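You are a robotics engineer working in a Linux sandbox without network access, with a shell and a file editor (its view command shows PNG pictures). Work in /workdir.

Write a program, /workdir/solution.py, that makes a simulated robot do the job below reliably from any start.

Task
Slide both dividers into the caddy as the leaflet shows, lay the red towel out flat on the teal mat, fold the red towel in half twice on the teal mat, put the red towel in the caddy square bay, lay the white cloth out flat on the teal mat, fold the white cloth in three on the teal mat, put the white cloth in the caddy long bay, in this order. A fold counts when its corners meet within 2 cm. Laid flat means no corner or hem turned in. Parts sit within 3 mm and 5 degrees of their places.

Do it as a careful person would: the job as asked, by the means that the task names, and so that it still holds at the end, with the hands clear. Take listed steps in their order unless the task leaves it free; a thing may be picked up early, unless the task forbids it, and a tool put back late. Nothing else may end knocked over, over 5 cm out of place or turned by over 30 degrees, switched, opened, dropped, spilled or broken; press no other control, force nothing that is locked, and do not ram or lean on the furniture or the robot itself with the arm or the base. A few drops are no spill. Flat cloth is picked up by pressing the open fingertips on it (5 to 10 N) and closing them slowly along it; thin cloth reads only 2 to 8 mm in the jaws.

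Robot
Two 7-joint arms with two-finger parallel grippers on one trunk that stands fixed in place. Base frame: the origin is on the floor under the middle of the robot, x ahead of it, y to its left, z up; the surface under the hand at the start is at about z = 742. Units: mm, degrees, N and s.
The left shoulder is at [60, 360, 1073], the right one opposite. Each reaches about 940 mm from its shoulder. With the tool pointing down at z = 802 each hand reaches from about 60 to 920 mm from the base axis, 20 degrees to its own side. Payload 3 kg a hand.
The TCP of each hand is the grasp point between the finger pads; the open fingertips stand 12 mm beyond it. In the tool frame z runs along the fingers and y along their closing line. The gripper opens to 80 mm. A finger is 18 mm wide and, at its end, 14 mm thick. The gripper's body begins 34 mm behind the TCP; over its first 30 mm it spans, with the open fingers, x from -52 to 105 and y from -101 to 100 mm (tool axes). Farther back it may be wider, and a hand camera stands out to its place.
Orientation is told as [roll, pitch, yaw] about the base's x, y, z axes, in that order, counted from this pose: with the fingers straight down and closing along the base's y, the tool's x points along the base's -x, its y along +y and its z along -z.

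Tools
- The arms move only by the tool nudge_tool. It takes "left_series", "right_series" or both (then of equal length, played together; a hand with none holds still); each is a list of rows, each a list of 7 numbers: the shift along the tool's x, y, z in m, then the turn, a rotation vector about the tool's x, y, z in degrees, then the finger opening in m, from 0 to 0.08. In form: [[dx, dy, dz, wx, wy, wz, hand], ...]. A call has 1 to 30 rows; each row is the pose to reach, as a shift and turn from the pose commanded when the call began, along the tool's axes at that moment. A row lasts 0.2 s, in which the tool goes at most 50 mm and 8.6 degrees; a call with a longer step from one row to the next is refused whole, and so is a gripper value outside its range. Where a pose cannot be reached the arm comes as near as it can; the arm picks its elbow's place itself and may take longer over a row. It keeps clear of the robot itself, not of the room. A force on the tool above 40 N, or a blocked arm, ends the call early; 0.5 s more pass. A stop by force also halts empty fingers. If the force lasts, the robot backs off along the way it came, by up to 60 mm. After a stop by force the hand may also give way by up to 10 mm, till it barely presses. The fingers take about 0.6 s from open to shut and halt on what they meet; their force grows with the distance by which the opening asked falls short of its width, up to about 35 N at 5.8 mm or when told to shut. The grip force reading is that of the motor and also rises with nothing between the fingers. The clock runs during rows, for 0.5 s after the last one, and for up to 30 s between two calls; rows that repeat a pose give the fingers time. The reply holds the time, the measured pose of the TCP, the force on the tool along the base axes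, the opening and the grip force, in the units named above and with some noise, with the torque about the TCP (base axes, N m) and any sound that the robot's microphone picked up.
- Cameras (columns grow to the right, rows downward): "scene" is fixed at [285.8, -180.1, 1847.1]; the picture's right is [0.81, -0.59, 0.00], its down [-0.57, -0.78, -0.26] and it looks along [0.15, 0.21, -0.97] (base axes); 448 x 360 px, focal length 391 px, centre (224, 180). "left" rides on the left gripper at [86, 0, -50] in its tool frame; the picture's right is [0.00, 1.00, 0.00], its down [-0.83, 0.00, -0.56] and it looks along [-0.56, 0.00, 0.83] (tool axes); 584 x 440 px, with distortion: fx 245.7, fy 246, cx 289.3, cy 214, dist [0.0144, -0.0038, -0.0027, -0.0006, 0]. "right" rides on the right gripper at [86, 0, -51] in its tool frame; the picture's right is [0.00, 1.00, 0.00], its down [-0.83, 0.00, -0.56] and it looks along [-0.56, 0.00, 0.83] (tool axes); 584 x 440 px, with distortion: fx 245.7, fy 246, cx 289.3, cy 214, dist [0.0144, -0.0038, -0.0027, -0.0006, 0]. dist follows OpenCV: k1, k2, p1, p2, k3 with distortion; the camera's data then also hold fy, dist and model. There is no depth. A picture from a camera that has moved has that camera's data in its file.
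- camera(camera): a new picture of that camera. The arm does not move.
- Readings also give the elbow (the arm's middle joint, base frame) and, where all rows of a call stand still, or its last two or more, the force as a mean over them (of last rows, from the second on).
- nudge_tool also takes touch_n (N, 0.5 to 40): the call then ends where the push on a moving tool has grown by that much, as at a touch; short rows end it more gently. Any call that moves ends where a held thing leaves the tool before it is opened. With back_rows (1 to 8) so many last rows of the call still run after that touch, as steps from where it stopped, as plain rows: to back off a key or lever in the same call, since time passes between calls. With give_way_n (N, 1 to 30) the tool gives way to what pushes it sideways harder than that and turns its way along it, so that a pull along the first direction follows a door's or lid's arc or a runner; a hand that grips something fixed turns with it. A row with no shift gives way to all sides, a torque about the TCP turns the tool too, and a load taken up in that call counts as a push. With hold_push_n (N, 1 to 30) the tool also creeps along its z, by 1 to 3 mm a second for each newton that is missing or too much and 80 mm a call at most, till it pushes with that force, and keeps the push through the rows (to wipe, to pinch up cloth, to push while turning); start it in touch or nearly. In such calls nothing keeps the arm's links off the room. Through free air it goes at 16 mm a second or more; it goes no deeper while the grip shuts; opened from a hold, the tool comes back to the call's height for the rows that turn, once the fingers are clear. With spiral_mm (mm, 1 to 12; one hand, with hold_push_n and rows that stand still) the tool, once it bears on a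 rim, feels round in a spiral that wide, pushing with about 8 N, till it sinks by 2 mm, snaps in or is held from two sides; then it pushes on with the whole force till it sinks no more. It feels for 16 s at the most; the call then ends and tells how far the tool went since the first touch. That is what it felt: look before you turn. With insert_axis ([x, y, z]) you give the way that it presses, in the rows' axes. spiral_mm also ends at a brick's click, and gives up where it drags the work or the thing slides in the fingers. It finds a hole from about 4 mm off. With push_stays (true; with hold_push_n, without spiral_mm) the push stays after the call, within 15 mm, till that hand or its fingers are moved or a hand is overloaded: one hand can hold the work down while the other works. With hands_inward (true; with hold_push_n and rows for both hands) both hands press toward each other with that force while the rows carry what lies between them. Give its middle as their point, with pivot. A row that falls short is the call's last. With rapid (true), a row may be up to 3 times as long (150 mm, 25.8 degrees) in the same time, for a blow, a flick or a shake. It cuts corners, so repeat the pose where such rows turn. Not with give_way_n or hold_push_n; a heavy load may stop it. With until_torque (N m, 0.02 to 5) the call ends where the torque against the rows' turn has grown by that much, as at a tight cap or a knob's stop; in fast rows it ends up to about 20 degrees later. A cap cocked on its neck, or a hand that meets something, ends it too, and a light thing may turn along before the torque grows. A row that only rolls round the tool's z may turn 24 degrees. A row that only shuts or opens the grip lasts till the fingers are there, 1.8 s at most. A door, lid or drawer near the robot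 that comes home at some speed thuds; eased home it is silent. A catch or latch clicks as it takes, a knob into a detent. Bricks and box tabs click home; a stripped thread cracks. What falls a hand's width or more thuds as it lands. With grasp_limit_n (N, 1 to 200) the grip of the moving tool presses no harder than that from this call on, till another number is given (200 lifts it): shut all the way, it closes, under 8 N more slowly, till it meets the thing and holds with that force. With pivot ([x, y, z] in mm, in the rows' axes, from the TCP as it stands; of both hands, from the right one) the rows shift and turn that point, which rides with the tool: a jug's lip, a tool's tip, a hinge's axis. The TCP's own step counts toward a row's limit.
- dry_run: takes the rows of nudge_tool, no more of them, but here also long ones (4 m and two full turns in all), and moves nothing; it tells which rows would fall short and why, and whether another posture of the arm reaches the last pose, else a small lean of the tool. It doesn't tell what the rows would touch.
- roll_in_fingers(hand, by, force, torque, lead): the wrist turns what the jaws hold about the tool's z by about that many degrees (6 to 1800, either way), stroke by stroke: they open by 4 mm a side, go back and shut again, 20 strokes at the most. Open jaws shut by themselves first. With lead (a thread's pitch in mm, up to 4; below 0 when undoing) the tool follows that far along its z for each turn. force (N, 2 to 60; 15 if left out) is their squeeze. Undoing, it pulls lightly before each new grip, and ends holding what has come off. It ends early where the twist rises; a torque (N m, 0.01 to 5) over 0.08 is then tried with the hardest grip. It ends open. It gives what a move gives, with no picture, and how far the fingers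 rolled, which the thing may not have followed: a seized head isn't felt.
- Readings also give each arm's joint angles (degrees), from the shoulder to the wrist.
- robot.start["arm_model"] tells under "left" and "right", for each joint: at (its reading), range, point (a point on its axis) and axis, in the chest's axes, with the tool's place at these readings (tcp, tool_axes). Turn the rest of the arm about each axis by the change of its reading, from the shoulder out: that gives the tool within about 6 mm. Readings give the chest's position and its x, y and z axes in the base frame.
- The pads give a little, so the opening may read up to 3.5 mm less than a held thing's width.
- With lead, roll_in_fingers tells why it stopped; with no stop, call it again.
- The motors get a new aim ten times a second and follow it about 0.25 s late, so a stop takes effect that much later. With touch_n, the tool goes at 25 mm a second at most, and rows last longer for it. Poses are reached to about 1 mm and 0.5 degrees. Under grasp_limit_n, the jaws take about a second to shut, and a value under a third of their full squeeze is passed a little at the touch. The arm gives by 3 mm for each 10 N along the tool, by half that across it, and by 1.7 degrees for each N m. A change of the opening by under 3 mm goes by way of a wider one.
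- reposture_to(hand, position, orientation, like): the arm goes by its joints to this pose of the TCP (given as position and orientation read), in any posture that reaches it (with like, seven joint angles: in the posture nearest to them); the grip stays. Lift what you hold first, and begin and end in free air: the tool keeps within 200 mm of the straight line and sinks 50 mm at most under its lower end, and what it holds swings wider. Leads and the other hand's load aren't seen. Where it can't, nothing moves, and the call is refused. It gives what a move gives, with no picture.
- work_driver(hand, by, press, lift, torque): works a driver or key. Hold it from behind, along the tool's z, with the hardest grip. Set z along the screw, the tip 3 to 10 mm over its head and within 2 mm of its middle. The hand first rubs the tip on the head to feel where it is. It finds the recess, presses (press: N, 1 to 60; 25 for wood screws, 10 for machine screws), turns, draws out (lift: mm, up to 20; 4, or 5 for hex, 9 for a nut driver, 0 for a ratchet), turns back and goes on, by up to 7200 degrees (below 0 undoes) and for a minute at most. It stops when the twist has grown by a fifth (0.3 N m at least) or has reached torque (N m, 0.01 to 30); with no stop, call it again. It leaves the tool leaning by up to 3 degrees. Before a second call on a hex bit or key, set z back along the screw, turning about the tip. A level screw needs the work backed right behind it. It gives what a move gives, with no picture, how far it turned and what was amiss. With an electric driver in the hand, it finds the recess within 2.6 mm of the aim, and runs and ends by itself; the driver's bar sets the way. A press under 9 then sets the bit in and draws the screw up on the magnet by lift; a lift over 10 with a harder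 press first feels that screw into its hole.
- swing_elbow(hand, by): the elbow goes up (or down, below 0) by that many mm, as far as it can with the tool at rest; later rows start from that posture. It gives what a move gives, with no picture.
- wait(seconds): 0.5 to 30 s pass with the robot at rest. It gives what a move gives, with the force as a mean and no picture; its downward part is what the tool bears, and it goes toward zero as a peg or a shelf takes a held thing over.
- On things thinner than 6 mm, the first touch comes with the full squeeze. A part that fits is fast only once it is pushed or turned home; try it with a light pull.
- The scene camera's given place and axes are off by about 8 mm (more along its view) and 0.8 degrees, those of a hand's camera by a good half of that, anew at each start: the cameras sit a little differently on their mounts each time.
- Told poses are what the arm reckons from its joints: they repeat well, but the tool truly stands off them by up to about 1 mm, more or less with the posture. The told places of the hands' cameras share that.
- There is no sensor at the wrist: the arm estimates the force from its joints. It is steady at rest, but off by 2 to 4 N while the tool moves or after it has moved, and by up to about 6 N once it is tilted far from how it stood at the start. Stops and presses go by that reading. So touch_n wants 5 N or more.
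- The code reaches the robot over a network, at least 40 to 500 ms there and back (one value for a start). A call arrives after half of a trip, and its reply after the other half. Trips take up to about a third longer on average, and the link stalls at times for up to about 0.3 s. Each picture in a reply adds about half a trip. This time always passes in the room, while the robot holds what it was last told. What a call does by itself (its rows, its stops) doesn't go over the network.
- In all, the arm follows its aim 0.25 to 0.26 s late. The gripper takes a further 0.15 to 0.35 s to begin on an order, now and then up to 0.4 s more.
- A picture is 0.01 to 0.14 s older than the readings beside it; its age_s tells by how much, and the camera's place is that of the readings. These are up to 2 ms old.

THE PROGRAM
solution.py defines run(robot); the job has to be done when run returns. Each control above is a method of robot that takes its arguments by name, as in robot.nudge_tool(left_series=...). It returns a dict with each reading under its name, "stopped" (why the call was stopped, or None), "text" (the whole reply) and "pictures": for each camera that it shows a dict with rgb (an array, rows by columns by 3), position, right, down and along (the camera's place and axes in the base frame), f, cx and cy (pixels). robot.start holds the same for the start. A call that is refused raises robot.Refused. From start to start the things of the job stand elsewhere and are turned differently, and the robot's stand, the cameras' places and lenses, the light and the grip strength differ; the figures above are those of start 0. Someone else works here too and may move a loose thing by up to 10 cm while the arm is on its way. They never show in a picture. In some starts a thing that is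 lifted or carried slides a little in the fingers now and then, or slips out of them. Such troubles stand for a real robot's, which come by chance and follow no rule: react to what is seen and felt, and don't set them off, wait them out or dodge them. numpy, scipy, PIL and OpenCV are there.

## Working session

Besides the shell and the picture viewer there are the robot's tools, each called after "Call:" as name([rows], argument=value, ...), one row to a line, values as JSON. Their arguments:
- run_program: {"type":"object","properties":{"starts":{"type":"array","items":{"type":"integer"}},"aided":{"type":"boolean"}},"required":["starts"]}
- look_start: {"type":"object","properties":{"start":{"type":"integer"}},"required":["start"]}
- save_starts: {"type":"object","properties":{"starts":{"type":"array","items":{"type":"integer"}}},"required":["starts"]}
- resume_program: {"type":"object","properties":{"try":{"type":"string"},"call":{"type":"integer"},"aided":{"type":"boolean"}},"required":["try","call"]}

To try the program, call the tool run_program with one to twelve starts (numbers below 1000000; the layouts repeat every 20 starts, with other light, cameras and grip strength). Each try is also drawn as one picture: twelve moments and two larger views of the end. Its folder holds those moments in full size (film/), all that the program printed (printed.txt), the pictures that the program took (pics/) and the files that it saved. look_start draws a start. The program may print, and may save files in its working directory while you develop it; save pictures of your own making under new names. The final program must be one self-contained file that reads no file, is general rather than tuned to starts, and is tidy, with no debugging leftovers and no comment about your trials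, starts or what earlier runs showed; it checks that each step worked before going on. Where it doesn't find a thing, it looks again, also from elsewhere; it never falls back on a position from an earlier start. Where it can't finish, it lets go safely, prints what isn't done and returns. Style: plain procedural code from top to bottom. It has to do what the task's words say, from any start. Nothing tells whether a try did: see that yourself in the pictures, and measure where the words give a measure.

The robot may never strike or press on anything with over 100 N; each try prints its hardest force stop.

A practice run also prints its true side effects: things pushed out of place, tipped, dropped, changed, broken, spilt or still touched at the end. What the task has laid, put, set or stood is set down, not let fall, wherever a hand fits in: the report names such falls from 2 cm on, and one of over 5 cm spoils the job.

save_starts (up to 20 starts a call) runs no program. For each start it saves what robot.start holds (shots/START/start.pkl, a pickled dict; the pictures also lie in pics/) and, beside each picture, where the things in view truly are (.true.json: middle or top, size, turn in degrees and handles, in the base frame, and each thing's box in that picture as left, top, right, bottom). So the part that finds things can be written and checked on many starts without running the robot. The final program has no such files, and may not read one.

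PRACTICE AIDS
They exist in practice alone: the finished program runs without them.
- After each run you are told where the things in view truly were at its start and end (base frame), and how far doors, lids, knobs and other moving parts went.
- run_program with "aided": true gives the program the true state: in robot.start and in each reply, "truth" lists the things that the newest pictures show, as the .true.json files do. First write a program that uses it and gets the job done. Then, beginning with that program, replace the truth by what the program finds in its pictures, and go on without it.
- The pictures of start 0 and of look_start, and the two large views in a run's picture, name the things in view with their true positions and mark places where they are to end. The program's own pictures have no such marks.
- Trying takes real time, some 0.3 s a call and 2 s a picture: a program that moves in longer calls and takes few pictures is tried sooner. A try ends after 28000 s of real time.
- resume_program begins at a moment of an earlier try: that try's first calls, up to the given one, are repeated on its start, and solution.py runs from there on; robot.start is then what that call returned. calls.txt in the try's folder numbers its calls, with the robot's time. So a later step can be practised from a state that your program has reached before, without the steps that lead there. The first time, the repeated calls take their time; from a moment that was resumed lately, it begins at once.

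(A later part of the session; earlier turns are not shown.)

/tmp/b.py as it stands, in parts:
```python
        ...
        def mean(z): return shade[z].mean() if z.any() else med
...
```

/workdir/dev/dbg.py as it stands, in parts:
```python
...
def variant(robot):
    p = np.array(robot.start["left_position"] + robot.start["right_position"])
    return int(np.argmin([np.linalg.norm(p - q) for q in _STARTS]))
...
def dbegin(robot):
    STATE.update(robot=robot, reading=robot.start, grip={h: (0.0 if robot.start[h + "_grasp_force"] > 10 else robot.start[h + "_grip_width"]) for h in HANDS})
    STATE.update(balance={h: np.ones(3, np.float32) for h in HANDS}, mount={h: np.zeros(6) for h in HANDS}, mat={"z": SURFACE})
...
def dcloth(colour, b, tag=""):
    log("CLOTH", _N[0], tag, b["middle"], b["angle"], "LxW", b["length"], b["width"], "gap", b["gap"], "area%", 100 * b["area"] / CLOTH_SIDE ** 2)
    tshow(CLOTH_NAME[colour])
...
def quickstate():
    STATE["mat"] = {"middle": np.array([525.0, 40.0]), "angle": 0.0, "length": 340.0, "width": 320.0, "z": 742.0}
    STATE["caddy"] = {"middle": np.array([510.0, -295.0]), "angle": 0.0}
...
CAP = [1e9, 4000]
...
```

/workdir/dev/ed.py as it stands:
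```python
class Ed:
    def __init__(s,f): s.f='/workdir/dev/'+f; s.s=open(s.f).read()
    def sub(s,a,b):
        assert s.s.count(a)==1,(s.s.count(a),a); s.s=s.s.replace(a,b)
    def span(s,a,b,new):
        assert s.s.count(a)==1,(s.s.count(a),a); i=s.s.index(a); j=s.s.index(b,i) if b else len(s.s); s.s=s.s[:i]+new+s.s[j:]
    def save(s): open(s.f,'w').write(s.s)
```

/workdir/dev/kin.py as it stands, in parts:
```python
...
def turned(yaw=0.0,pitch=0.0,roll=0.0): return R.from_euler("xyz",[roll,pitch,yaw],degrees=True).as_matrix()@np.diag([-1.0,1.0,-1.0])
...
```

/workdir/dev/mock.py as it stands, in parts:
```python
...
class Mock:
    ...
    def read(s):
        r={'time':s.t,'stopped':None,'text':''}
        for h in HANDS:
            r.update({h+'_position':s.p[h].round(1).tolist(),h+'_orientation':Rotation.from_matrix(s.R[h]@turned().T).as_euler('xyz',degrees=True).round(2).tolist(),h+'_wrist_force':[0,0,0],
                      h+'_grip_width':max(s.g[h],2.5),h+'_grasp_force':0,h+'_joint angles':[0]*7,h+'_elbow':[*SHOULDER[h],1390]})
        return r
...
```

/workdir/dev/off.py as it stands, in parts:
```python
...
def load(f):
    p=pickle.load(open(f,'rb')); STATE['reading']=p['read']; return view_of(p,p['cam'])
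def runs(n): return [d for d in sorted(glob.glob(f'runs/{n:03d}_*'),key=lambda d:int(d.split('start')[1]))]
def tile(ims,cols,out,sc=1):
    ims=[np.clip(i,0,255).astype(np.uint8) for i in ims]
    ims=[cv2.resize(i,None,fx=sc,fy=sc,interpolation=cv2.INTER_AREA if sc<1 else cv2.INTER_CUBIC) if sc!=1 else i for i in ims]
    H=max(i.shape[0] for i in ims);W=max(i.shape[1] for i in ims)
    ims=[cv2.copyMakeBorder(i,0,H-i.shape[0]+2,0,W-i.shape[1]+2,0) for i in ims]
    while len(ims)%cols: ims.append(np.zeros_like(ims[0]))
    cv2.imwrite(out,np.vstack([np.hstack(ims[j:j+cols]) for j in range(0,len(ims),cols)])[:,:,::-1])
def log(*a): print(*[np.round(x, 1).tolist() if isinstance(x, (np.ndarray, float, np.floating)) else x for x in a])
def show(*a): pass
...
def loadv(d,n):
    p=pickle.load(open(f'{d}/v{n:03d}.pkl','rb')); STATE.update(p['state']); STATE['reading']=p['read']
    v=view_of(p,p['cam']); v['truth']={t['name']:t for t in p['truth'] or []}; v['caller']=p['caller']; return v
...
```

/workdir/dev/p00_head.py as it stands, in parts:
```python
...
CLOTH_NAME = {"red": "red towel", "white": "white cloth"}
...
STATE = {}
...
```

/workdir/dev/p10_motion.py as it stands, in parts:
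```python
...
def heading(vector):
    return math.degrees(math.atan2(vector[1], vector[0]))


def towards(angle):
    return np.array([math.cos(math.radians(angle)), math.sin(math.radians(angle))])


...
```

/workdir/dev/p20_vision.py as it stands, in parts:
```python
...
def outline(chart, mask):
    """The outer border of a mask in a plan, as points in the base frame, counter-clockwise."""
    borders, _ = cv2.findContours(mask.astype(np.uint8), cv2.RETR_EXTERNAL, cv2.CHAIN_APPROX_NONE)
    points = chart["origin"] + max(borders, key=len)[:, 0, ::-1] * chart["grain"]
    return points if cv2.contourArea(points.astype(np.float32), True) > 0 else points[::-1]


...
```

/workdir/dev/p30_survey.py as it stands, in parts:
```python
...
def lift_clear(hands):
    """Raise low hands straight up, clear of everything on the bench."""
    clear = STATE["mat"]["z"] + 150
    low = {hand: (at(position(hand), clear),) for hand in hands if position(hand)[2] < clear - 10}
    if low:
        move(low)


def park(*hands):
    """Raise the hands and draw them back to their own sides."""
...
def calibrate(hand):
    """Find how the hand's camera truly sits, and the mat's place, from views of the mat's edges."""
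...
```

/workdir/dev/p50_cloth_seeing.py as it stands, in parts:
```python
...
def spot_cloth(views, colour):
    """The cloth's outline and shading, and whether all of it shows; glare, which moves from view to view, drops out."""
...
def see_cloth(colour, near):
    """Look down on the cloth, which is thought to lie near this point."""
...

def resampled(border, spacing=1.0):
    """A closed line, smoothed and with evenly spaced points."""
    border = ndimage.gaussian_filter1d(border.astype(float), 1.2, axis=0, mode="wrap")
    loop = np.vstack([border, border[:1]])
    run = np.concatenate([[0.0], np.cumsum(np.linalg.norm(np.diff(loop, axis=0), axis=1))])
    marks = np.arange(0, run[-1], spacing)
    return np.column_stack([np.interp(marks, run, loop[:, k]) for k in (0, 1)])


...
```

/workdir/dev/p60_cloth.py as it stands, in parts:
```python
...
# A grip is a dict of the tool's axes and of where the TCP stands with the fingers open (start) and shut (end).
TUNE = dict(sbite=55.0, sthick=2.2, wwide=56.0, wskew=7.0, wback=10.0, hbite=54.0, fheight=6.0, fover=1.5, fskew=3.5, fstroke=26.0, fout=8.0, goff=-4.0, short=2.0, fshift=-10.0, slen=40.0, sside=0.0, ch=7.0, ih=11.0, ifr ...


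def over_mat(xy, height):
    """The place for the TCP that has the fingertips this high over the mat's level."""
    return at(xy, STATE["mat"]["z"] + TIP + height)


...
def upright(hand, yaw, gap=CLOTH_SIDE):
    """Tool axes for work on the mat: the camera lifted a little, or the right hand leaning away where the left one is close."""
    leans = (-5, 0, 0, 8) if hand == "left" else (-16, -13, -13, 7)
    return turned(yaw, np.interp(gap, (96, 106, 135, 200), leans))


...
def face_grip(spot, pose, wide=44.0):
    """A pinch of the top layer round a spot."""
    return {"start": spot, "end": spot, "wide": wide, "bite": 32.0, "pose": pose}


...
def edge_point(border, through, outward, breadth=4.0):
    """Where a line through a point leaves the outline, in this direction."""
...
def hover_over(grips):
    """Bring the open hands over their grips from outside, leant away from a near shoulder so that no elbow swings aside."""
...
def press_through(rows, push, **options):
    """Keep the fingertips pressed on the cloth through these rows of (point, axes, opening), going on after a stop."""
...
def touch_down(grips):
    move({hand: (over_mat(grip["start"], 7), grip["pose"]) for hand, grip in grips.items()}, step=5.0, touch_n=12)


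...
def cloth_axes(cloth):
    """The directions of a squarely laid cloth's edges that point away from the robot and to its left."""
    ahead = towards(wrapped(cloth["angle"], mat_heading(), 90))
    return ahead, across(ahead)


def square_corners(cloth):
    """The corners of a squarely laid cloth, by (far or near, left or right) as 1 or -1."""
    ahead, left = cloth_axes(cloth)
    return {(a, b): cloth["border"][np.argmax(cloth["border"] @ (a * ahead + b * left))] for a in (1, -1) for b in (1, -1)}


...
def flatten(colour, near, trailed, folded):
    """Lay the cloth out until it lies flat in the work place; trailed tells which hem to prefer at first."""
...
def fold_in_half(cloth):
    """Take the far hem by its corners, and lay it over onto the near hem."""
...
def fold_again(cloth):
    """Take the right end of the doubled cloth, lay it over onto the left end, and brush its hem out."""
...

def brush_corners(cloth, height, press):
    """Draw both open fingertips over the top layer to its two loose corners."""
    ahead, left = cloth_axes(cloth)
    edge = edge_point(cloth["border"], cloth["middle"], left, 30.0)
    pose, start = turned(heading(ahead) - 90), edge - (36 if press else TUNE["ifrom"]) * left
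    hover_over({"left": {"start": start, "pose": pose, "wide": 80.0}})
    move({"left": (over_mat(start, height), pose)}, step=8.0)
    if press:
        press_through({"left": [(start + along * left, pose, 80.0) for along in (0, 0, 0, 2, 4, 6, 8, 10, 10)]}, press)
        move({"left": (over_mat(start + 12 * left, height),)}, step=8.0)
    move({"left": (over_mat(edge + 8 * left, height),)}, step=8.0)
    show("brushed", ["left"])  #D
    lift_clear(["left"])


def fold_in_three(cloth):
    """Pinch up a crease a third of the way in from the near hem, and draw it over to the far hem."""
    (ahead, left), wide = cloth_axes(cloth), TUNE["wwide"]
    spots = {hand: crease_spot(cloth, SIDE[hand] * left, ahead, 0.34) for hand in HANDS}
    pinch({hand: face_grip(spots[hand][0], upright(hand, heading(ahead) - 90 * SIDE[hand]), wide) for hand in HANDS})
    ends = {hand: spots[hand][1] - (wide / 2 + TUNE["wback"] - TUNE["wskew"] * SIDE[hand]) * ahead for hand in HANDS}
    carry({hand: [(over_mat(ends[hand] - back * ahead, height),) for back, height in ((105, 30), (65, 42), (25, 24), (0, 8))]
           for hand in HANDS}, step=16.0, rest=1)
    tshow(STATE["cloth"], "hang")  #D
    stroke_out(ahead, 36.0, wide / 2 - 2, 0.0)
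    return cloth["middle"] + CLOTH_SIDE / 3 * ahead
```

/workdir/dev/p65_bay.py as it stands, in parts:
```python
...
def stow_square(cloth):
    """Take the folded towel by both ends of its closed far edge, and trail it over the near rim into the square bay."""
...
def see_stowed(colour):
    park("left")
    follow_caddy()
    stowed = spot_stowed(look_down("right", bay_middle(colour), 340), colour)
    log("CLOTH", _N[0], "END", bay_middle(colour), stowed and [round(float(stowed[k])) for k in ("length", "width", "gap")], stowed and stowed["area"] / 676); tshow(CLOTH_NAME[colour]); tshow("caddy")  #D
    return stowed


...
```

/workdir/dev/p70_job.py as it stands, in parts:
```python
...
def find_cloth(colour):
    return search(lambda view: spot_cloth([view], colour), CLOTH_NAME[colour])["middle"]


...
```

```bash
cd /workdir; for s in 2 1 8; do echo == $s; grep -B7 -A4 "blocked" runs/049_start$s/log.txt | cut -c1-260; done; for s in 3 4; do echo == $s; sed -n '/F3/,$p' runs/049_start$s/log.txt | cut -c1-230; done; grep -n "blocked" runs/049_start2/calls.txt; tail -32 runs/049_start2/calls.txt | tr '\n' ';'
```

```text
== 2
[263|927] look 12 left look_down see_cloth
[263|927] CLOTH 12 F3 [442.8, 102.9] -85.4 LxW 138.7 137.9 gap 14.7 area% 25.9
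[263|927]  red towel [[375, 169, 747], [372, 136, 759], [377, 154, 754], [380, 162, 751]] open 28.0 top 776.0
[267|933] swung left [33, 1, -14, 145, 5, 35, -71] 
[269|938] swung right [44, 14, -7, 127, 26, 35, -77] 
[275|948] elbow! left 74.9 74.4 [-8, 25, 29, 139, -24, 21, -43]
[284|1016] pinched l: [457.5, 153.1, 757.6] [-8.9, -2.2, -84.8] F[4.0, -0.1, 8.4] w5.0 g4.7 r: [462.0, 53.5, 758.8] [9.6, -14.1, 92.1] F[6.8, 4.9, 7.4] w8.3 g12.1 
[284|1024] STOP stopped in row 2 (left hand): the arm was blocked (forearm on the other arm); the commanded pose is now the measured one
[288|1059] square [458.5, 104.3] 79.4
[288|1059] hang red towel [[403, 184, 842], [404, 150, 844], [410, 172, 851], [410, 176, 850]] open 11.0 top 936.0
[300|1161] stow l: [479.5, -180.2, 769.0] [-0.5, -1.7, -90.0] F[-2.0, -4.3, -2.9] w4.7 g3.7 r: [480.5, -285.3, 769.4] [0.1, -14.2, 90.0] F[-1.0, 2.4, 0.2] w5.0 g4.1 
[300|1161] hang red towel [[385, -154, 758], [400, -186, 759], [403, -169, 755], [405, -163, 755]] open 22.0 top 793.0
== 1
[285|1100] look 12 left look_down see_cloth
[285|1100] CLOTH 12 F3 [436.3, 132.3] 6.8 LxW 151.1 133.0 gap 23.6 area% 25.5
[285|1100]  red towel [[377, 189, 743], [360, 170, 765], [385, 176, 747], [379, 182, 747]] open 28.0 top 773.0
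[289|1107] swung left [31, 0, -15, 145, 4, 37, -71] 
[292|1112] swung right [49, 16, -8, 124, 27, 35, -77] 
[298|1124] elbow! left 79.7 79.6 [-15, 24, 31, 141, -27, 21, -43]
[308|1200] pinched l: [454.4, 182.5, 757.2] [-9.3, -2.5, -82.7] F[4.1, -1.7, 8.0] w4.7 g34.5 r: [455.6, 83.0, 761.7] [9.5, -14.1, 94.2] F[9.3, 0.7, 8.5] w6.6 g20.7 
[309|1212] STOP stopped in row 3 (left hand): the arm was blocked (arm near the other arm); the commanded pose is now the measured one
[313|1241] square [452.5, 133.6] 86.7
[313|1241] hang red towel [[456, 199, 826], [420, 177, 817], [450, 188, 839], [450, 193, 835]] open 8.0 top 941.0
[326|1347] FAILED cap
[326|1347]  l: [482.3, -180.7, 771.1] [-0.6, -1.8, -90.3] F[-0.2, -10.9, -0.1] w4.7 g35.0 r: [482.0, -284.3, 771.0] [0.4, -14.4, 90.0] F[-2.0, 5.7, 6.0] w4.3 g34.3 
== 8
[279|1050] CLOTH 12 F3 [435.1, 118.6] 1.9 LxW 144.6 135.1 gap 15.5 area% 25.4
[279|1050]  red towel [[375, 185, 747], [365, 149, 767], [394, 169, 748], [381, 182, 747]] open 30.0 top 775.0
[283|1056] swung left [28, 0, -10, 145, 5, 36, -75] 
[285|1062] swung right [48, 14, -8, 127, 27, 33, -74] 
[291|1072] elbow! left 82.1 82.0 [-13, 25, 32, 140, -27, 22, -45]
[294|1088] STOP stopped in row 7 (right hand): the force on the tool changed by as much as was asked; the commanded pose now lies on the
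[301|1158] pinched l: [454.0, 167.1, 757.8] [-9.3, -2.3, -88.2] F[4.8, -0.9, 7.8] w5.2 g8.1 r: [453.9, 67.4, 758.7] [8.6, -14.1, 89.5] F[5.6, -0.4, 10.8] w5.3 g21.9 
[302|1170] STOP stopped in row 2 (left hand): the arm was blocked (arm near the other arm); the commanded pose is now the measured one
[306|1214] square [452.0, 118.4] 83.3
[306|1214] hang red towel [[445, 192, 819], [417, 144, 820], [448, 165, 838], [447, 185, 827]] open 10.0 top 932.0
[319|1332] FAILED cap
[319|1332]  l: [482.2, -180.0, 770.2] [-0.1, -1.9, -89.6] F[-1.0, -2.0, 0.8] w4.8 g7.5 r: [480.7, -285.3, 768.7] [0.7, -14.2, 89.9] F[-2.0, 3.2, 0.7] w4.5 g36.1 
== 3
[248|851] CLOTH 12 F3 [428.9, 130.9] 12.0 LxW 155.9 135.6 gap 26.5 area% 25.7
[248|851]  red towel [[371, 186, 743], [343, 172, 759], [376, 182, 745], [369, 180, 744]] open 29.0 top 773.0
[251|856] swung left [3, -2, 12, 147, 4, 45, -64] 
[253|861] swung right [48, 17, -7, 122, 26, 38, -81] 
[258|871] elbow! left 76.4 76.4 [-15, 22, 32, 145, -25, 20, -38]
[267|947] pinched l: [428.5, 179.7, 758.1] [-9.6, -2.4, -77.5] F[3.6, -1.4, 13.5] w8.3 g22.0 r: [448.7, 82.5, 758.2] [9.1, -14.3, 99.6] F[8.6, 5.6, 8.1] w4.1 g7.6 
[272|993] WALL 106 [421, 182, 908] [-88, 19, 109, 154, -30, 34, -30]
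[272|993] square [432.5, 131.6] 74.0
[272|993] hang red towel [[459, 159, 793], [385, 163, 810], [419, 175, 803], [450, 154, 797]] open 16.0 top 926.0
[284|1105] stow l: [477.5, -181.1, 770.3] [0.1, -2.3, -89.9] F[0.4, -3.0, -0.4] w8.3 g22.2 r: [477.4, -286.2, 769.3] [0.2, -13.9, 90.0] F[1.7, 3.1, 0.8] w4.0 g6.6 
[284|1105] hang red towel [[404, -188, 745], [383, -187, 761], [385, -174, 745], [404, -175, 745]] open 20.0 top 788.0
[296|1159] swung left [-7, -28, -10, 155, -6, 52, -42] 
[300|1166] swung right [-8, -28, -9, 155, -5, 52, -43] 
[300|1168] look 13 right follow_caddy see_stowed
[300|1168] follow [507.9, -298.2] -0.5
[300|1168]  caddy [510.0, -295.0, 760.0] -90.0 0
[302|1173] swung right [8, 3, 5, 121, 4, 74, 11] 
[304|1176] look 14 right look_down see_stowed
[304|1176] CLOTH 14 END [456.0, -234.7] [134, 132, 16] 23.4
[304|1176]  red towel [[403, -188, 745], [380, -187, 762], [383, -174, 746], [402, -176, 745]] open 25.0 top 782.0
[304|1176]  caddy [510.0, -295.0, 760.0] -90.0 0
== 4
[269|992] CLOTH 12 F3 [422.4, 132.3] 4.8 LxW 148.7 133.7 gap 17.5 area% 26.1
[269|992]  red towel [[374, 188, 743], [366, 177, 759], [342, 175, 750], [362, 184, 747]] open 29.0 top 766.0
[273|998] swung left [11, 0, 3, 146, 4, 41, -72] 
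[276|1003] swung right [50, 16, -9, 125, 27, 35, -75] 
[281|1012] elbow! left 78.5 78.5 [-15, 23, 32, 143, -26, 21, -45]
[290|1078] pinched l: [441.6, 181.8, 758.1] [-9.5, -2.6, -84.7] F[4.2, -2.2, 9.6] w4.2 g27.6 r: [449.5, 84.1, 759.0] [9.7, -14.0, 92.2] F[6.7, 1.5, 7.3] w8.0 g15.2 
[296|1133] square [440.1, 133.6] 88.1
[296|1133] hang red towel [[427, 184, 818], [411, 179, 836], [411, 170, 802], [422, 181, 817]] open 9.0 top 937.0
[308|1244] stow l: [483.3, -180.8, 770.7] [-0.1, -2.3, -90.2] F[1.3, -12.3, 1.1] w4.0 g27.0 r: [483.5, -283.6, 770.5] [0.5, -14.4, 89.9] F[-2.2, 10.8, 2.7] w4.5 g27.1 
[308|1244] hang red towel [[390, -181, 746], [405, -184, 760], [374, -186, 751], [390, -185, 748]] open 23.0 top 787.0
[318|1276] swung left [-7, -28, -9, 155, -5, 52, -43] 
[322|1280] swung right [-8, -28, -9, 155, -5, 52, -42] 
[322|1282] look 13 right follow_caddy see_stowed
[322|1282] follow [509.8, -297.8] 0.6
[322|1282]  caddy [510.0, -295.0, 760.0] -90.0 0
[325|1285] swung right [7, 3, 5, 121, 4, 74, 11] 
[327|1288] look 14 right look_down see_stowed
[327|1288] CLOTH 14 END [456.6, -235.4] [143, 130, 12] 25.0
[327|1288]  red towel [[391, -181, 746], [403, -187, 759], [374, -183, 750], [390, -184, 749]] open 27.0 top 777.0
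[327|1288]  caddy [510.0, -295.0, 760.0] -90.0 0
108 245.7 s nudge_tool;109 247.8 s nudge_tool;110 248.0 s camera;111 250.8 s reposture_to;112 252.1 s nudge_tool;113 253.8 s nudge_tool;114 255.5 s nudge_tool;115 258.0 s nudge_tool;116 259.6 s nudge_tool;117 263.3 s nudge_tool;118 263.5 s camera;119 266.7 s reposture_to;120 269.2 s reposture_to;121 270.5 s nudge_tool;122 273.8 s nudge_tool;123 274.8 s swing_elbow;124 276.9 s nudge_tool;125 282.8 s nudge_tool;126 283.6 s nudge_tool;127 284.5 s nudge_tool;128 287.9 s nudge_tool;129 293.2 s nudge_tool;130 299.5 s nudge_tool;131 302.0 s nudge_tool;132 303.6 s nudge_tool;133 305.1 s nudge_tool;134 307.8 s reposture_to;135 311.6 s reposture_to;136 311.8 s camera;137 314.3 s reposture_to;138 315.5 s nudge_tool;139 315.7 s camera;
```

```bash
cd /workdir; cat > /tmp/hem.py <<'E'
exec(open('/workdir/dev/off.py').read())
import pickle
data=[]
for r in (47,48,49):
  for d in runs(r):
    base=None
    for l in [l.split() for l in open(d+'/log.txt')]:
      if l[1:2]==['CLOTH'] and l[3] in ('F1','F2','F3'):
        v=loadv(d,int(l[2]))
        if 'red towel' not in v['truth'] or 'VAR white' in open(d+'/log.txt').read(): continue
        c=spot_cloth([v],'red'); t=np.array(v['truth']['red towel']['own_corners'])
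        if l[3]=='F1': base=c; n=0
        else:
            data.append(dict(name=d[6:8]+'/'+d.split('start')[1]+'.%d'%n,cloth=c,base=base,true=t,view=v,mat=STATE['mat'])); n+=1
pickle.dump(data,open('/tmp/hem.pkl','wb')); print(len(data))
E
time python3 /tmp/hem.py
```

```text
65
real	0m11.179s
user	0m8.647s
sys	0m1.805s
```

```bash
cd /workdir; cat > /tmp/hem2.py <<'E'
exec(open('/workdir/dev/off.py').read())
data=[d for d in pickle.load(open('/tmp/hem.pkl','rb')) if not (d['name'].startswith('48') and d['name'][-1]!='0' and d['name'].split('/')[1].split('.')[0] not in('10','16','8'))]
def profile(cloth, base):
    ahead,left=cloth_axes(base); corner=square_corners(base)[-1,1]
    pts=(cloth['points']-corner)@np.column_stack([ahead,-left]); out=[]
    for tilt in np.arange(-0.2,0.46,0.08):
        m=(pts[:,0]>4)&(pts[:,0]<48)
        inset=np.round(pts[m,1]+tilt*(pts[m,0]-8)).astype(int)+40
        ok=inset>=0
        n=np.bincount(inset[ok],minlength=300)[:120]; s=np.bincount(inset[ok],cloth['shades'][m][ok],minlength=300)[:120]
        p=np.where(n>22,s/np.maximum(n,1),np.nan)
        out.append(p[4:]-p[:-4])
    return np.array(out), corner, ahead, left
ims=[]
for d in data:
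    P,corner,ahead,left=profile(d['cloth'],d['base'])
    e=-(d['true'][:,:2]-corner)@left; x=(d['true'][:,:2]-corner)@ahead
    up=np.nanmax(np.nan_to_num(P,nan=0),axis=0); dn=np.nanmin(np.nan_to_num(P,nan=0),axis=0)
    im=np.full((110,348,3),255,np.uint8)
    for k in range(len(up)-1):
        cv2.line(im,(3*k,int(70-300*up[k])),(3*k+3,int(70-300*up[k+1])),(255,0,0)); cv2.line(im,(3*k,int(70-300*dn[k])),(3*k+3,int(70-300*dn[k+1])),(0,0,255))
    for y in (70,55): cv2.line(im,(0,y),(348,y),(200,200,200))
    for k,c in ((0,(0,160,0)),(1,(230,160,0)),(2,(0,200,200))): cv2.line(im,(int(3*(e[k]+38)),0),(int(3*(e[k]+38)),110),c)
    cv2.putText(im,d['name']+' x%d z%d'%(x[1],d['true'][1,2]-742),(200,14),0,0.45,(0,0,0),1); ims.append(im)
tile(ims,5,'v/a.png',0.9); print(len(ims))
E
python3 /tmp/hem2.py
```

```text
Traceback (most recent call last):
  File "/tmp/hem2.py", line 16, in <module>
    P,corner,ahead,left=profile(d['cloth'],d['base'])
                        ~~~~~~~^^^^^^^^^^^^^^^^^^^^^^
  File "/tmp/hem2.py", line 4, in profile
    ahead,left=cloth_axes(base); corner=square_corners(base)[-1,1]
               ~~~~~~~~~~^^^^^^
  File "<string>", line 385, in cloth_axes
  File "<string>", line 122, in mat_heading
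KeyError: 'mat'
```

View /workdir/v/a.png

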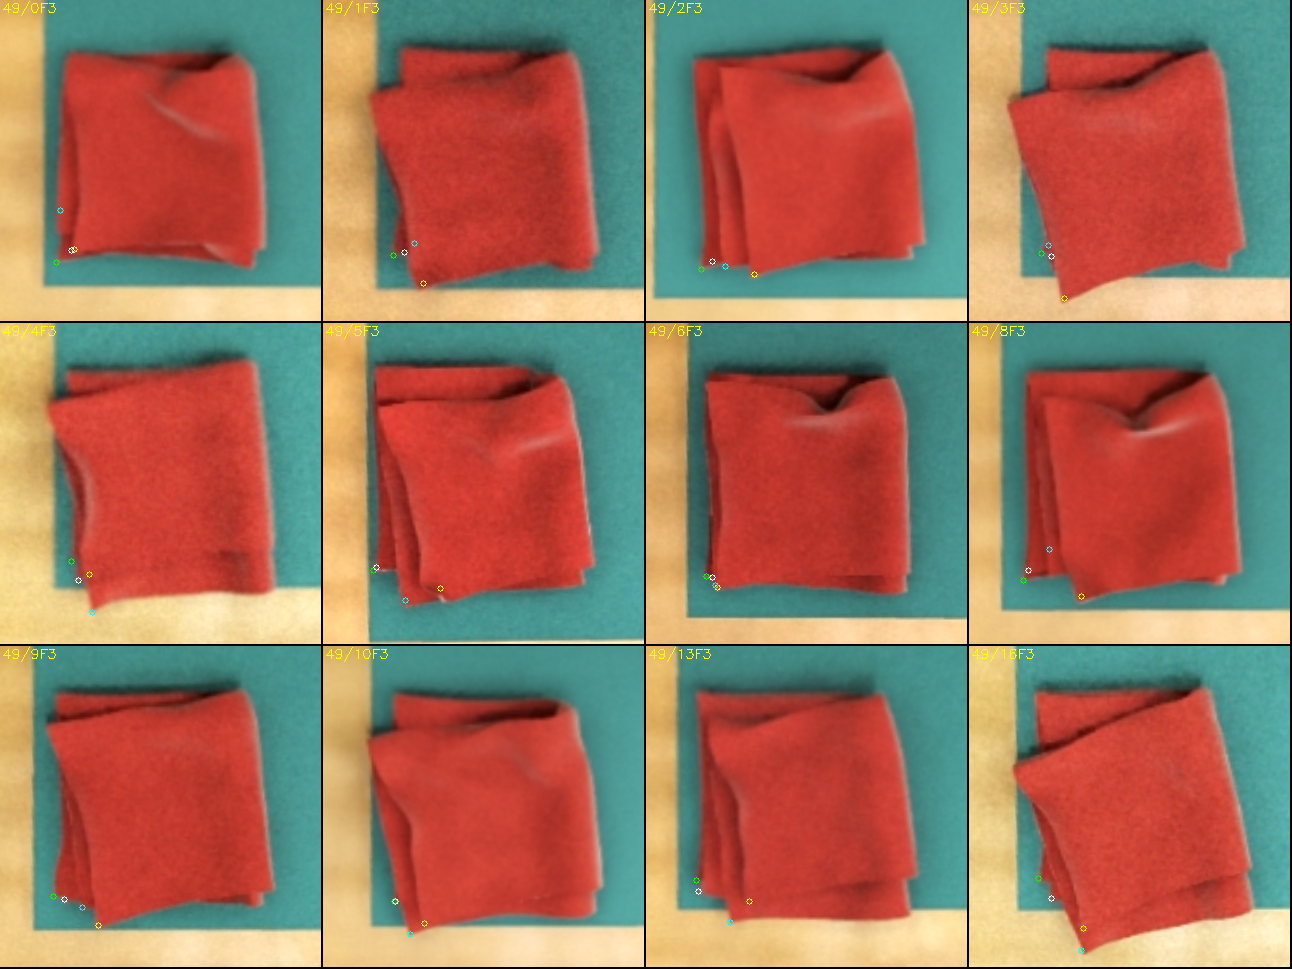

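```bash
cd /workdir; sed -i "s/^ims=\[\]/ims=[]; STATE['mat']=data[0]['mat']/" /tmp/hem2.py; python3 /tmp/hem2.py
```

```text
47
```

View /workdir/v/a.png

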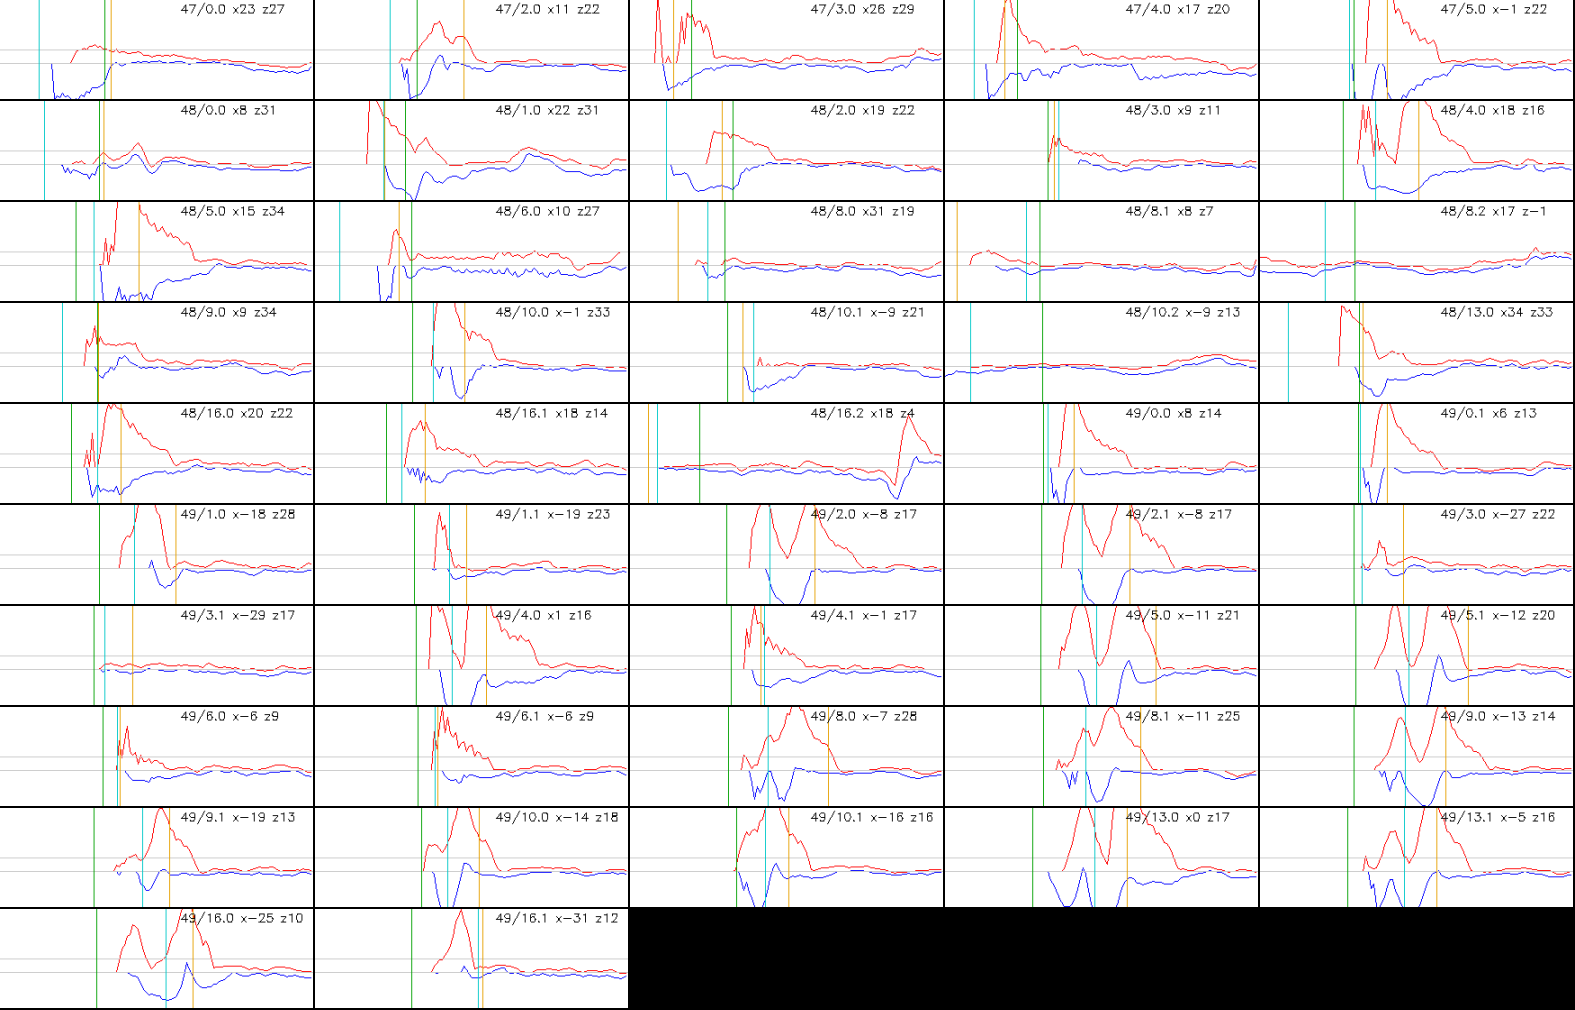

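```bash
cd /workdir; cat > /tmp/hem3.py <<'E'
exec(open('/workdir/dev/off.py').read())
data=pickle.load(open('/tmp/hem.pkl','rb')); STATE['mat']=data[0]['mat']
def flap_shortfall(cloth, corner):
    ahead, left = cloth_axes(cloth)
    along, inset = ((cloth["points"] - corner) @ np.column_stack([ahead, -left])).T
    hems = []
    for lane in (12, 18, 24, 30, 36):
        inside = (np.abs(along - lane) < 3.5) & (inset < 62)
        rim = (corner - edge_point(cloth["border"], corner + lane * ahead - 70 * left, left)) @ left
        marks = np.arange(math.ceil(inset[inside].min(initial=60)), 60)
        shades = np.array([cloth["shades"][inside & (np.abs(inset - mark) < 1.1)].mean() for mark in marks])
        rise = np.append(shades[4:] - shades[:-4], 0)
        steps = marks[np.flatnonzero((rise > 0.09) & (rise == ndimage.maximum_filter1d(rise, 9)))] + 2
        hems.append(max(steps, default=rim))
    return np.median(hems), hems
E=[]
for d in data:
    corner=square_corners(d['base'])[-1,1]; ahead,left=cloth_axes(d['base'])
    e=-(d['true'][:,:2]-corner)@left
    try: est,h=flap_shortfall(dict(d['cloth'],angle=d['base']['angle']),corner)
    except Exception as x: print(d['name'],'ERR',x); continue
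    print(d['name'],'true',e.round().astype(int).tolist(),'est',round(est),np.round(h).astype(int).tolist(),'err',round(est-e[1]), 'LxW',[round(d['cloth'][k]) for k in('length','width','gap')]); E.append(est-e[1])
print(np.percentile(E,[10,25,50,75,90]))
E
python3 /tmp/hem3.py 2>&1 | grep -v "^48/[0-69]\.[12]\|^48/13\.[12]"
```

```text
/tmp/hem3.py:11: RuntimeWarning: Mean of empty slice.
  shades = np.array([cloth["shades"][inside & (np.abs(inset - mark) < 1.1)].mean() for mark in marks])
numpy/_core/_methods.py:144: RuntimeWarning: invalid value encountered in divide
  ret = ret.dtype.type(ret / rcount)
47/0.0 true [1, 3, -23, 2] est -24 [-24, -24, -24, -4, 4] err -28 LxW [137, 134, 19]
47/2.0 true [0, 17, -10, 1] est 4 [14, 13, 4, 4, 2] err -13 LxW [135, 132, 17]
47/3.0 true [-15, -22, -43, 2] est -25 [-13, -32, -27, -25, -24] err -3 LxW [149, 144, 30]
47/4.0 true [-11, -16, -27, -2] est -14 [-26, -17, -14, -12, -9] err 2 LxW [133, 133, 15]
47/5.0 true [-3, 9, -5, 5] est 8 [6, 7, 8, 9, 9] err -1 LxW [136, 133, 11]
48/0.0 true [-1, 1, -21, 9] est -18 [11, 11, -20, -20, -18] err -19 LxW [137, 136, 23]
48/1.0 true [-4, -12, -12, 0] est -14 [41, 38, -22, -14, -14] err -2 LxW [138, 132, 21]
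48/2.0 true [0, -4, -25, 4] est -2 [-26, -7, -2, -2, -1] err 2 LxW [141, 133, 23]
48/3.0 true [0, 2, 4, -3] est -3 [-3, -3, -3, 5, 5] err -6 LxW [136, 134, 16]
48/4.0 true [-7, 21, 5, 5] est 20 [-2, 20, 20, 21, 21] err -1 LxW [143, 134, 12]
48/5.0 true [-10, 13, -3, 3] est 9 [-6, 9, 9, 11, 13] err -4 LxW [140, 132, 15]
48/6.0 true [-2, -7, -29, -2] est -9 [-9, -6, -3, -24, -16] err -2 LxW [144, 135, 27]
48/8.0 true [-3, -20, -9, -8] est -20 [-11, -13, -20, -22, -21] err 0 LxW [137, 134, 22]
48/8.1 true [-3, -34, -8, -9] est -33 [-34, -34, -33, -31, -29] err 1 LxW [147, 144, 25]
48/8.2 true [-3, -60, -14, -12] est -57 [-57, -58, -58, -57, -55] err 3 LxW [149, 147, 34]
48/9.0 true [-2, -1, -15, 6] est -2 [-14, -6, -2, 3, 12] err -1 LxW [134, 131, 16]
48/10.0 true [-2, 17, 6, 11] est 12 [10, 11, 12, 12, 12] err -5 LxW [138, 136, 20]
48/10.1 true [-2, 4, 8, 11] est 0 [-1, 0, 0, 0, -2] err -4 LxW [139, 138, 17]
48/10.2 true [-2, -41, -28, 0] est -44 [-45, -44, -44, -44, -44] err -2 LxW [154, 139, 12]
48/13.0 true [-1, 0, -28, 4] est -4 [0, -8, -26, -4, -2] err -4 LxW [152, 131, 27]
48/16.0 true [-11, 7, -2, 3] est 7 [-4, -5, 7, 7, 8] err 0 LxW [148, 128, 15]
48/16.1 true [-11, 3, -6, 3] est 4 [-6, -8, 4, 4, 4] err 1 LxW [149, 127, 15]
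48/16.2 true [-12, -31, -28, 2] est -31 [-27, -30, -31, -31, -31] err 1 LxW [151, 138, 24]
49/0.0 true [-2, 10, 0, 7] est 11 [9, 10, 11, 12, 13] err 1 LxW [134, 130, 15]
49/0.1 true [-2, 9, -1, 7] est 10 [9, 9, 10, 11, 11] err 1 LxW [134, 129, 13]
49/1.0 true [-1, 27, 12, 6] est 12 [15, 14, 12, 11, 9] err -15 LxW [152, 133, 23]
49/1.1 true [-1, 18, 12, 6] est 2 [8, 9, 2, 1, -1] err -16 LxW [151, 133, 24]
49/2.0 true [-2, 30, 14, 5] est 28 [29, 28, 28, 28, 28] err -2 LxW [140, 138, 15]
49/2.1 true [-2, 30, 13, 5] est 28 [28, 28, 27, 28, 28] err -2 LxW [139, 138, 15]
49/3.0 true [-3, 15, 0, 3] est -4 [6, 5, -4, -6, -8] err -19 LxW [157, 132, 24]
49/3.1 true [-3, 11, 1, 3] est -5 [-2, -3, -5, -7, -9] err -16 LxW [156, 136, 26]
49/4.0 true [0, 25, 13, 4] est 24 [22, 23, 24, 25, 25] err -1 LxW [146, 134, 12]
49/4.1 true [0, 10, 12, 3] est 9 [1, 8, 9, 9, 9] err -1 LxW [149, 134, 17]
49/5.0 true [-3, 40, 18, -1] est 27 [28, 28, 27, 25, 25] err -13 LxW [151, 137, 21]
49/5.1 true [-3, 39, 17, -1] est 25 [27, 26, 25, 23, 22] err -14 LxW [151, 136, 21]
49/6.0 true [0, 6, 5, 4] est 10 [2, 2, 10, 10, 11] err 4 LxW [140, 127, 10]
49/6.1 true [0, 7, 6, 4] est 10 [9, 9, 10, 10, 10] err 3 LxW [139, 127, 11]
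49/8.0 true [-2, 36, 13, 1] est 21 [23, 21, 21, 21, 21] err -15 LxW [141, 135, 15]
49/8.1 true [-2, 35, 14, 1] est 21 [23, 22, 21, 21, 20] err -14 LxW [145, 135, 16]
49/9.0 true [-3, 31, 16, 4] est 29 [29, 29, 29, 29, 28] err -2 LxW [141, 140, 15]
49/9.1 true [-3, 25, 15, 4] est 20 [21, 21, 20, 20, 18] err -5 LxW [147, 136, 19]
49/10.0 true [2, 23, 11, 3] est 14 [16, 15, 14, 12, 12] err -9 LxW [149, 136, 20]
49/10.1 true [2, 21, 12, 3] est 12 [14, 13, 12, 11, 11] err -9 LxW [150, 137, 21]
49/13.0 true [-5, 30, 18, -3] est 30 [28, 29, 30, 30, 30] err 0 LxW [147, 139, 20]
49/13.1 true [-5, 28, 16, -4] est 24 [24, 24, 24, 23, 21] err -4 LxW [143, 137, 20]
49/16.0 true [-2, 33, 24, 5] est 28 [30, 29, 28, 27, 26] err -5 LxW [160, 140, 25]
49/16.1 true [-2, 24, 22, 5] est 11 [14, 12, 11, 9, 6] err -13 LxW [165, 131, 25]
[-14.44  -5.47  -1.67   0.53   3.49]
```

```bash
cd /workdir/dev; python3 - <<'E'
from ed import Ed
e=Ed('p50_cloth_seeing.py')
e.sub('''def resampled(border''','''def flap_shortfall(cloth, corner):
    """How far the top layer's hem stops short of the near left corner: the innermost step in the shading, or else the outline."""
    ahead, left = cloth_axes(cloth)
    along, inset = ((cloth["points"] - corner) @ np.column_stack([ahead, -left])).T
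    hems = []
    for lane in (12, 18, 24, 30, 36):
        inside = np.flatnonzero(np.abs(along - lane) < 3.5)
        if not len(inside):
            continue
        inside = inside[np.argsort(inset[inside])]
        marks = np.arange(inset[inside[0]], max(inset[inside[0]], 54) + 6)
        shades = np.interp(marks, inset[inside], ndimage.uniform_filter1d(cloth["shades"][inside], 14))
        rise = shades[4:] - shades[:-4]
        steps = marks[2:-2][(rise > 0.09) & (rise == ndimage.maximum_filter1d(rise, 9))]
        hems.append(max(steps, default=marks[0] - 5))
    return float(np.median(hems)) + 2 if hems else math.inf


def resampled(border''')
e.save()
e=Ed('p60_cloth.py')
e.span('TUNE = dict(','\n\n\ndef over_mat','TUNE = dict(sbite=55.0, sthick=2.2, wwide=56.0, wskew=7.0, wback=10.0, hbite=54.0, fheight=6.0, fover=1.5, fskew=3.5, fstroke=26.0, fout=8.0, goff=2.0, short=-2.0, fshift=-4.0, slen=40.0, sside=0.0, ch=7.0, send=5.0, npush=5.0, nwide=44.0)')
e.sub('leans = (-5, 0, 0, 8) if hand == "left" else (-16, -13, -13, 7)','leans = (-5, -2, 0, 8) if hand == "left" else (-17, -15, -13, 7)')
e.span('def brush_corners','def fold_in_three','''def slide_flap(cloth, corner, shortfall):
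    """Press on the top layer beside its loose corner, and slide it until its hem lies over the corner underneath."""
    ahead, left = cloth_axes(cloth)
    grip = face_grip(corner + (28 + TUNE["nwide"] / 2) * ahead - (shortfall + 28) * left, turned(heading(ahead) - 90), TUNE["nwide"])
    hover_over({"left": grip})
    touch_down({"left": grip})
    shares = [*np.linspace(0, 1, 9), 1, 1]
    press_through({"left": [(grip["start"] + share * (shortfall - 5) * left, grip["pose"], grip["wide"]) for share in shares]}, TUNE["npush"])
    show("slid", ["left"])  #D
    lift_clear(["left"])


def match_corners(cloth, corner):
    """Bring the twice folded towel's top corner over the one underneath; returns the towel as last seen, and how far off that is."""
    for last in (False, False, True):
        shortfall = flap_shortfall(cloth, corner)
        log("shortfall", shortfall)  #D
        if last or -6 < shortfall < 14 or abs(shortfall) > 55:
            return cloth, abs(shortfall)
        slide_flap(cloth, corner, shortfall)
        cloth = see_cloth("red", cloth["middle"])
        dcloth("red", cloth, "F3")  #D


''')
e.save()
E
cat > /tmp/hem4.py <<'E'
exec(open('/workdir/dev/off.py').read())
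data=pickle.load(open('/tmp/hem.pkl','rb')); STATE['mat']=data[0]['mat']; E=[]
for d in data:
    corner=square_corners(d['base'])[-1,1]; ahead,left=cloth_axes(d['base'])
    e=-(d['true'][:,:2]-corner)@left; E.append(flap_shortfall(d['cloth'],corner)-e[1])
print(np.round(E).astype(int).tolist(), np.percentile(E,[10,25,50,75,90]))
E
python3 /tmp/hem4.py
cat > e41.py <<'E'
def run(robot):
    import traceback
    dbegin(robot); v=variant(robot)
    k=[0,1,2,3,4,5,6,8,9,10,13,16].index(v)
    quickstate(); CAP[0]=640; CAP[1]=1150; col='red'
    var=dict(npush=(4.,6.)[k%2], nwide=(44.,16.)[k//2%2], **[dict(),dict(short=3.,goff=6.),dict(short=2.,fshift=0.,ch=9.)][k//4])
    try:
        park('right'); calibrate('left')
        TUNE.update(var); log('VAR',col,var); STATE['cloth']=CLOTH_NAME[col]
        ahead=towards(0)
        cloth=flatten(col,find_cloth(col),ahead,False)
        f1=see_cloth(col,fold_in_half(cloth)); dcloth(col,f1,'F1')
        cloth=see_cloth(col,fold_again(f1)); dcloth(col,cloth,'F2')
        cloth,off=match_corners(cloth,square_corners(f1)[-1,1])
        stow_square(cloth); see_stowed(col)
    except Exception as t:
        print('FAILED',t); log('FAILED',traceback.format_exc()[-500:] if not isinstance(t,(Trouble,TimeoutError)) else t); show()
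E
sed -i "s/brush_corners(rect.*/slide_flap(rect(377,510,55,188),np.array([377.,188]),28)/" mock.py
./mk.sh e41.py; python3 undefined.py; python3 mock.py | tail -4
```

```text
[-26, -11, -2, 2, 0, -17, 2, 4, 0, 2, 160, 5, 35, 48, 2, 5, 7, 2, 3, 2, -4, -4, -1, 0, 4, 61, 0, 5, 6, -1, 2, 0, -1, -1, 2, -3, 4, 2, 2, 3, 4, 4, 4, -10, -11, 0, -1, -6, -8, 1, 2, -10, -12, 5, 4, -11, -10, 1, -2, -5, -3, 2, -1, -3, -7] [-10.23  -2.92   0.62   3.59   5.24]
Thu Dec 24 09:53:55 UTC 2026
TUNE missing set() unused set()
TAKEOUT [ 412. -175.]
[515.  85.]
TAKEOUT [ 597. -396.]
[515.  85.]
```

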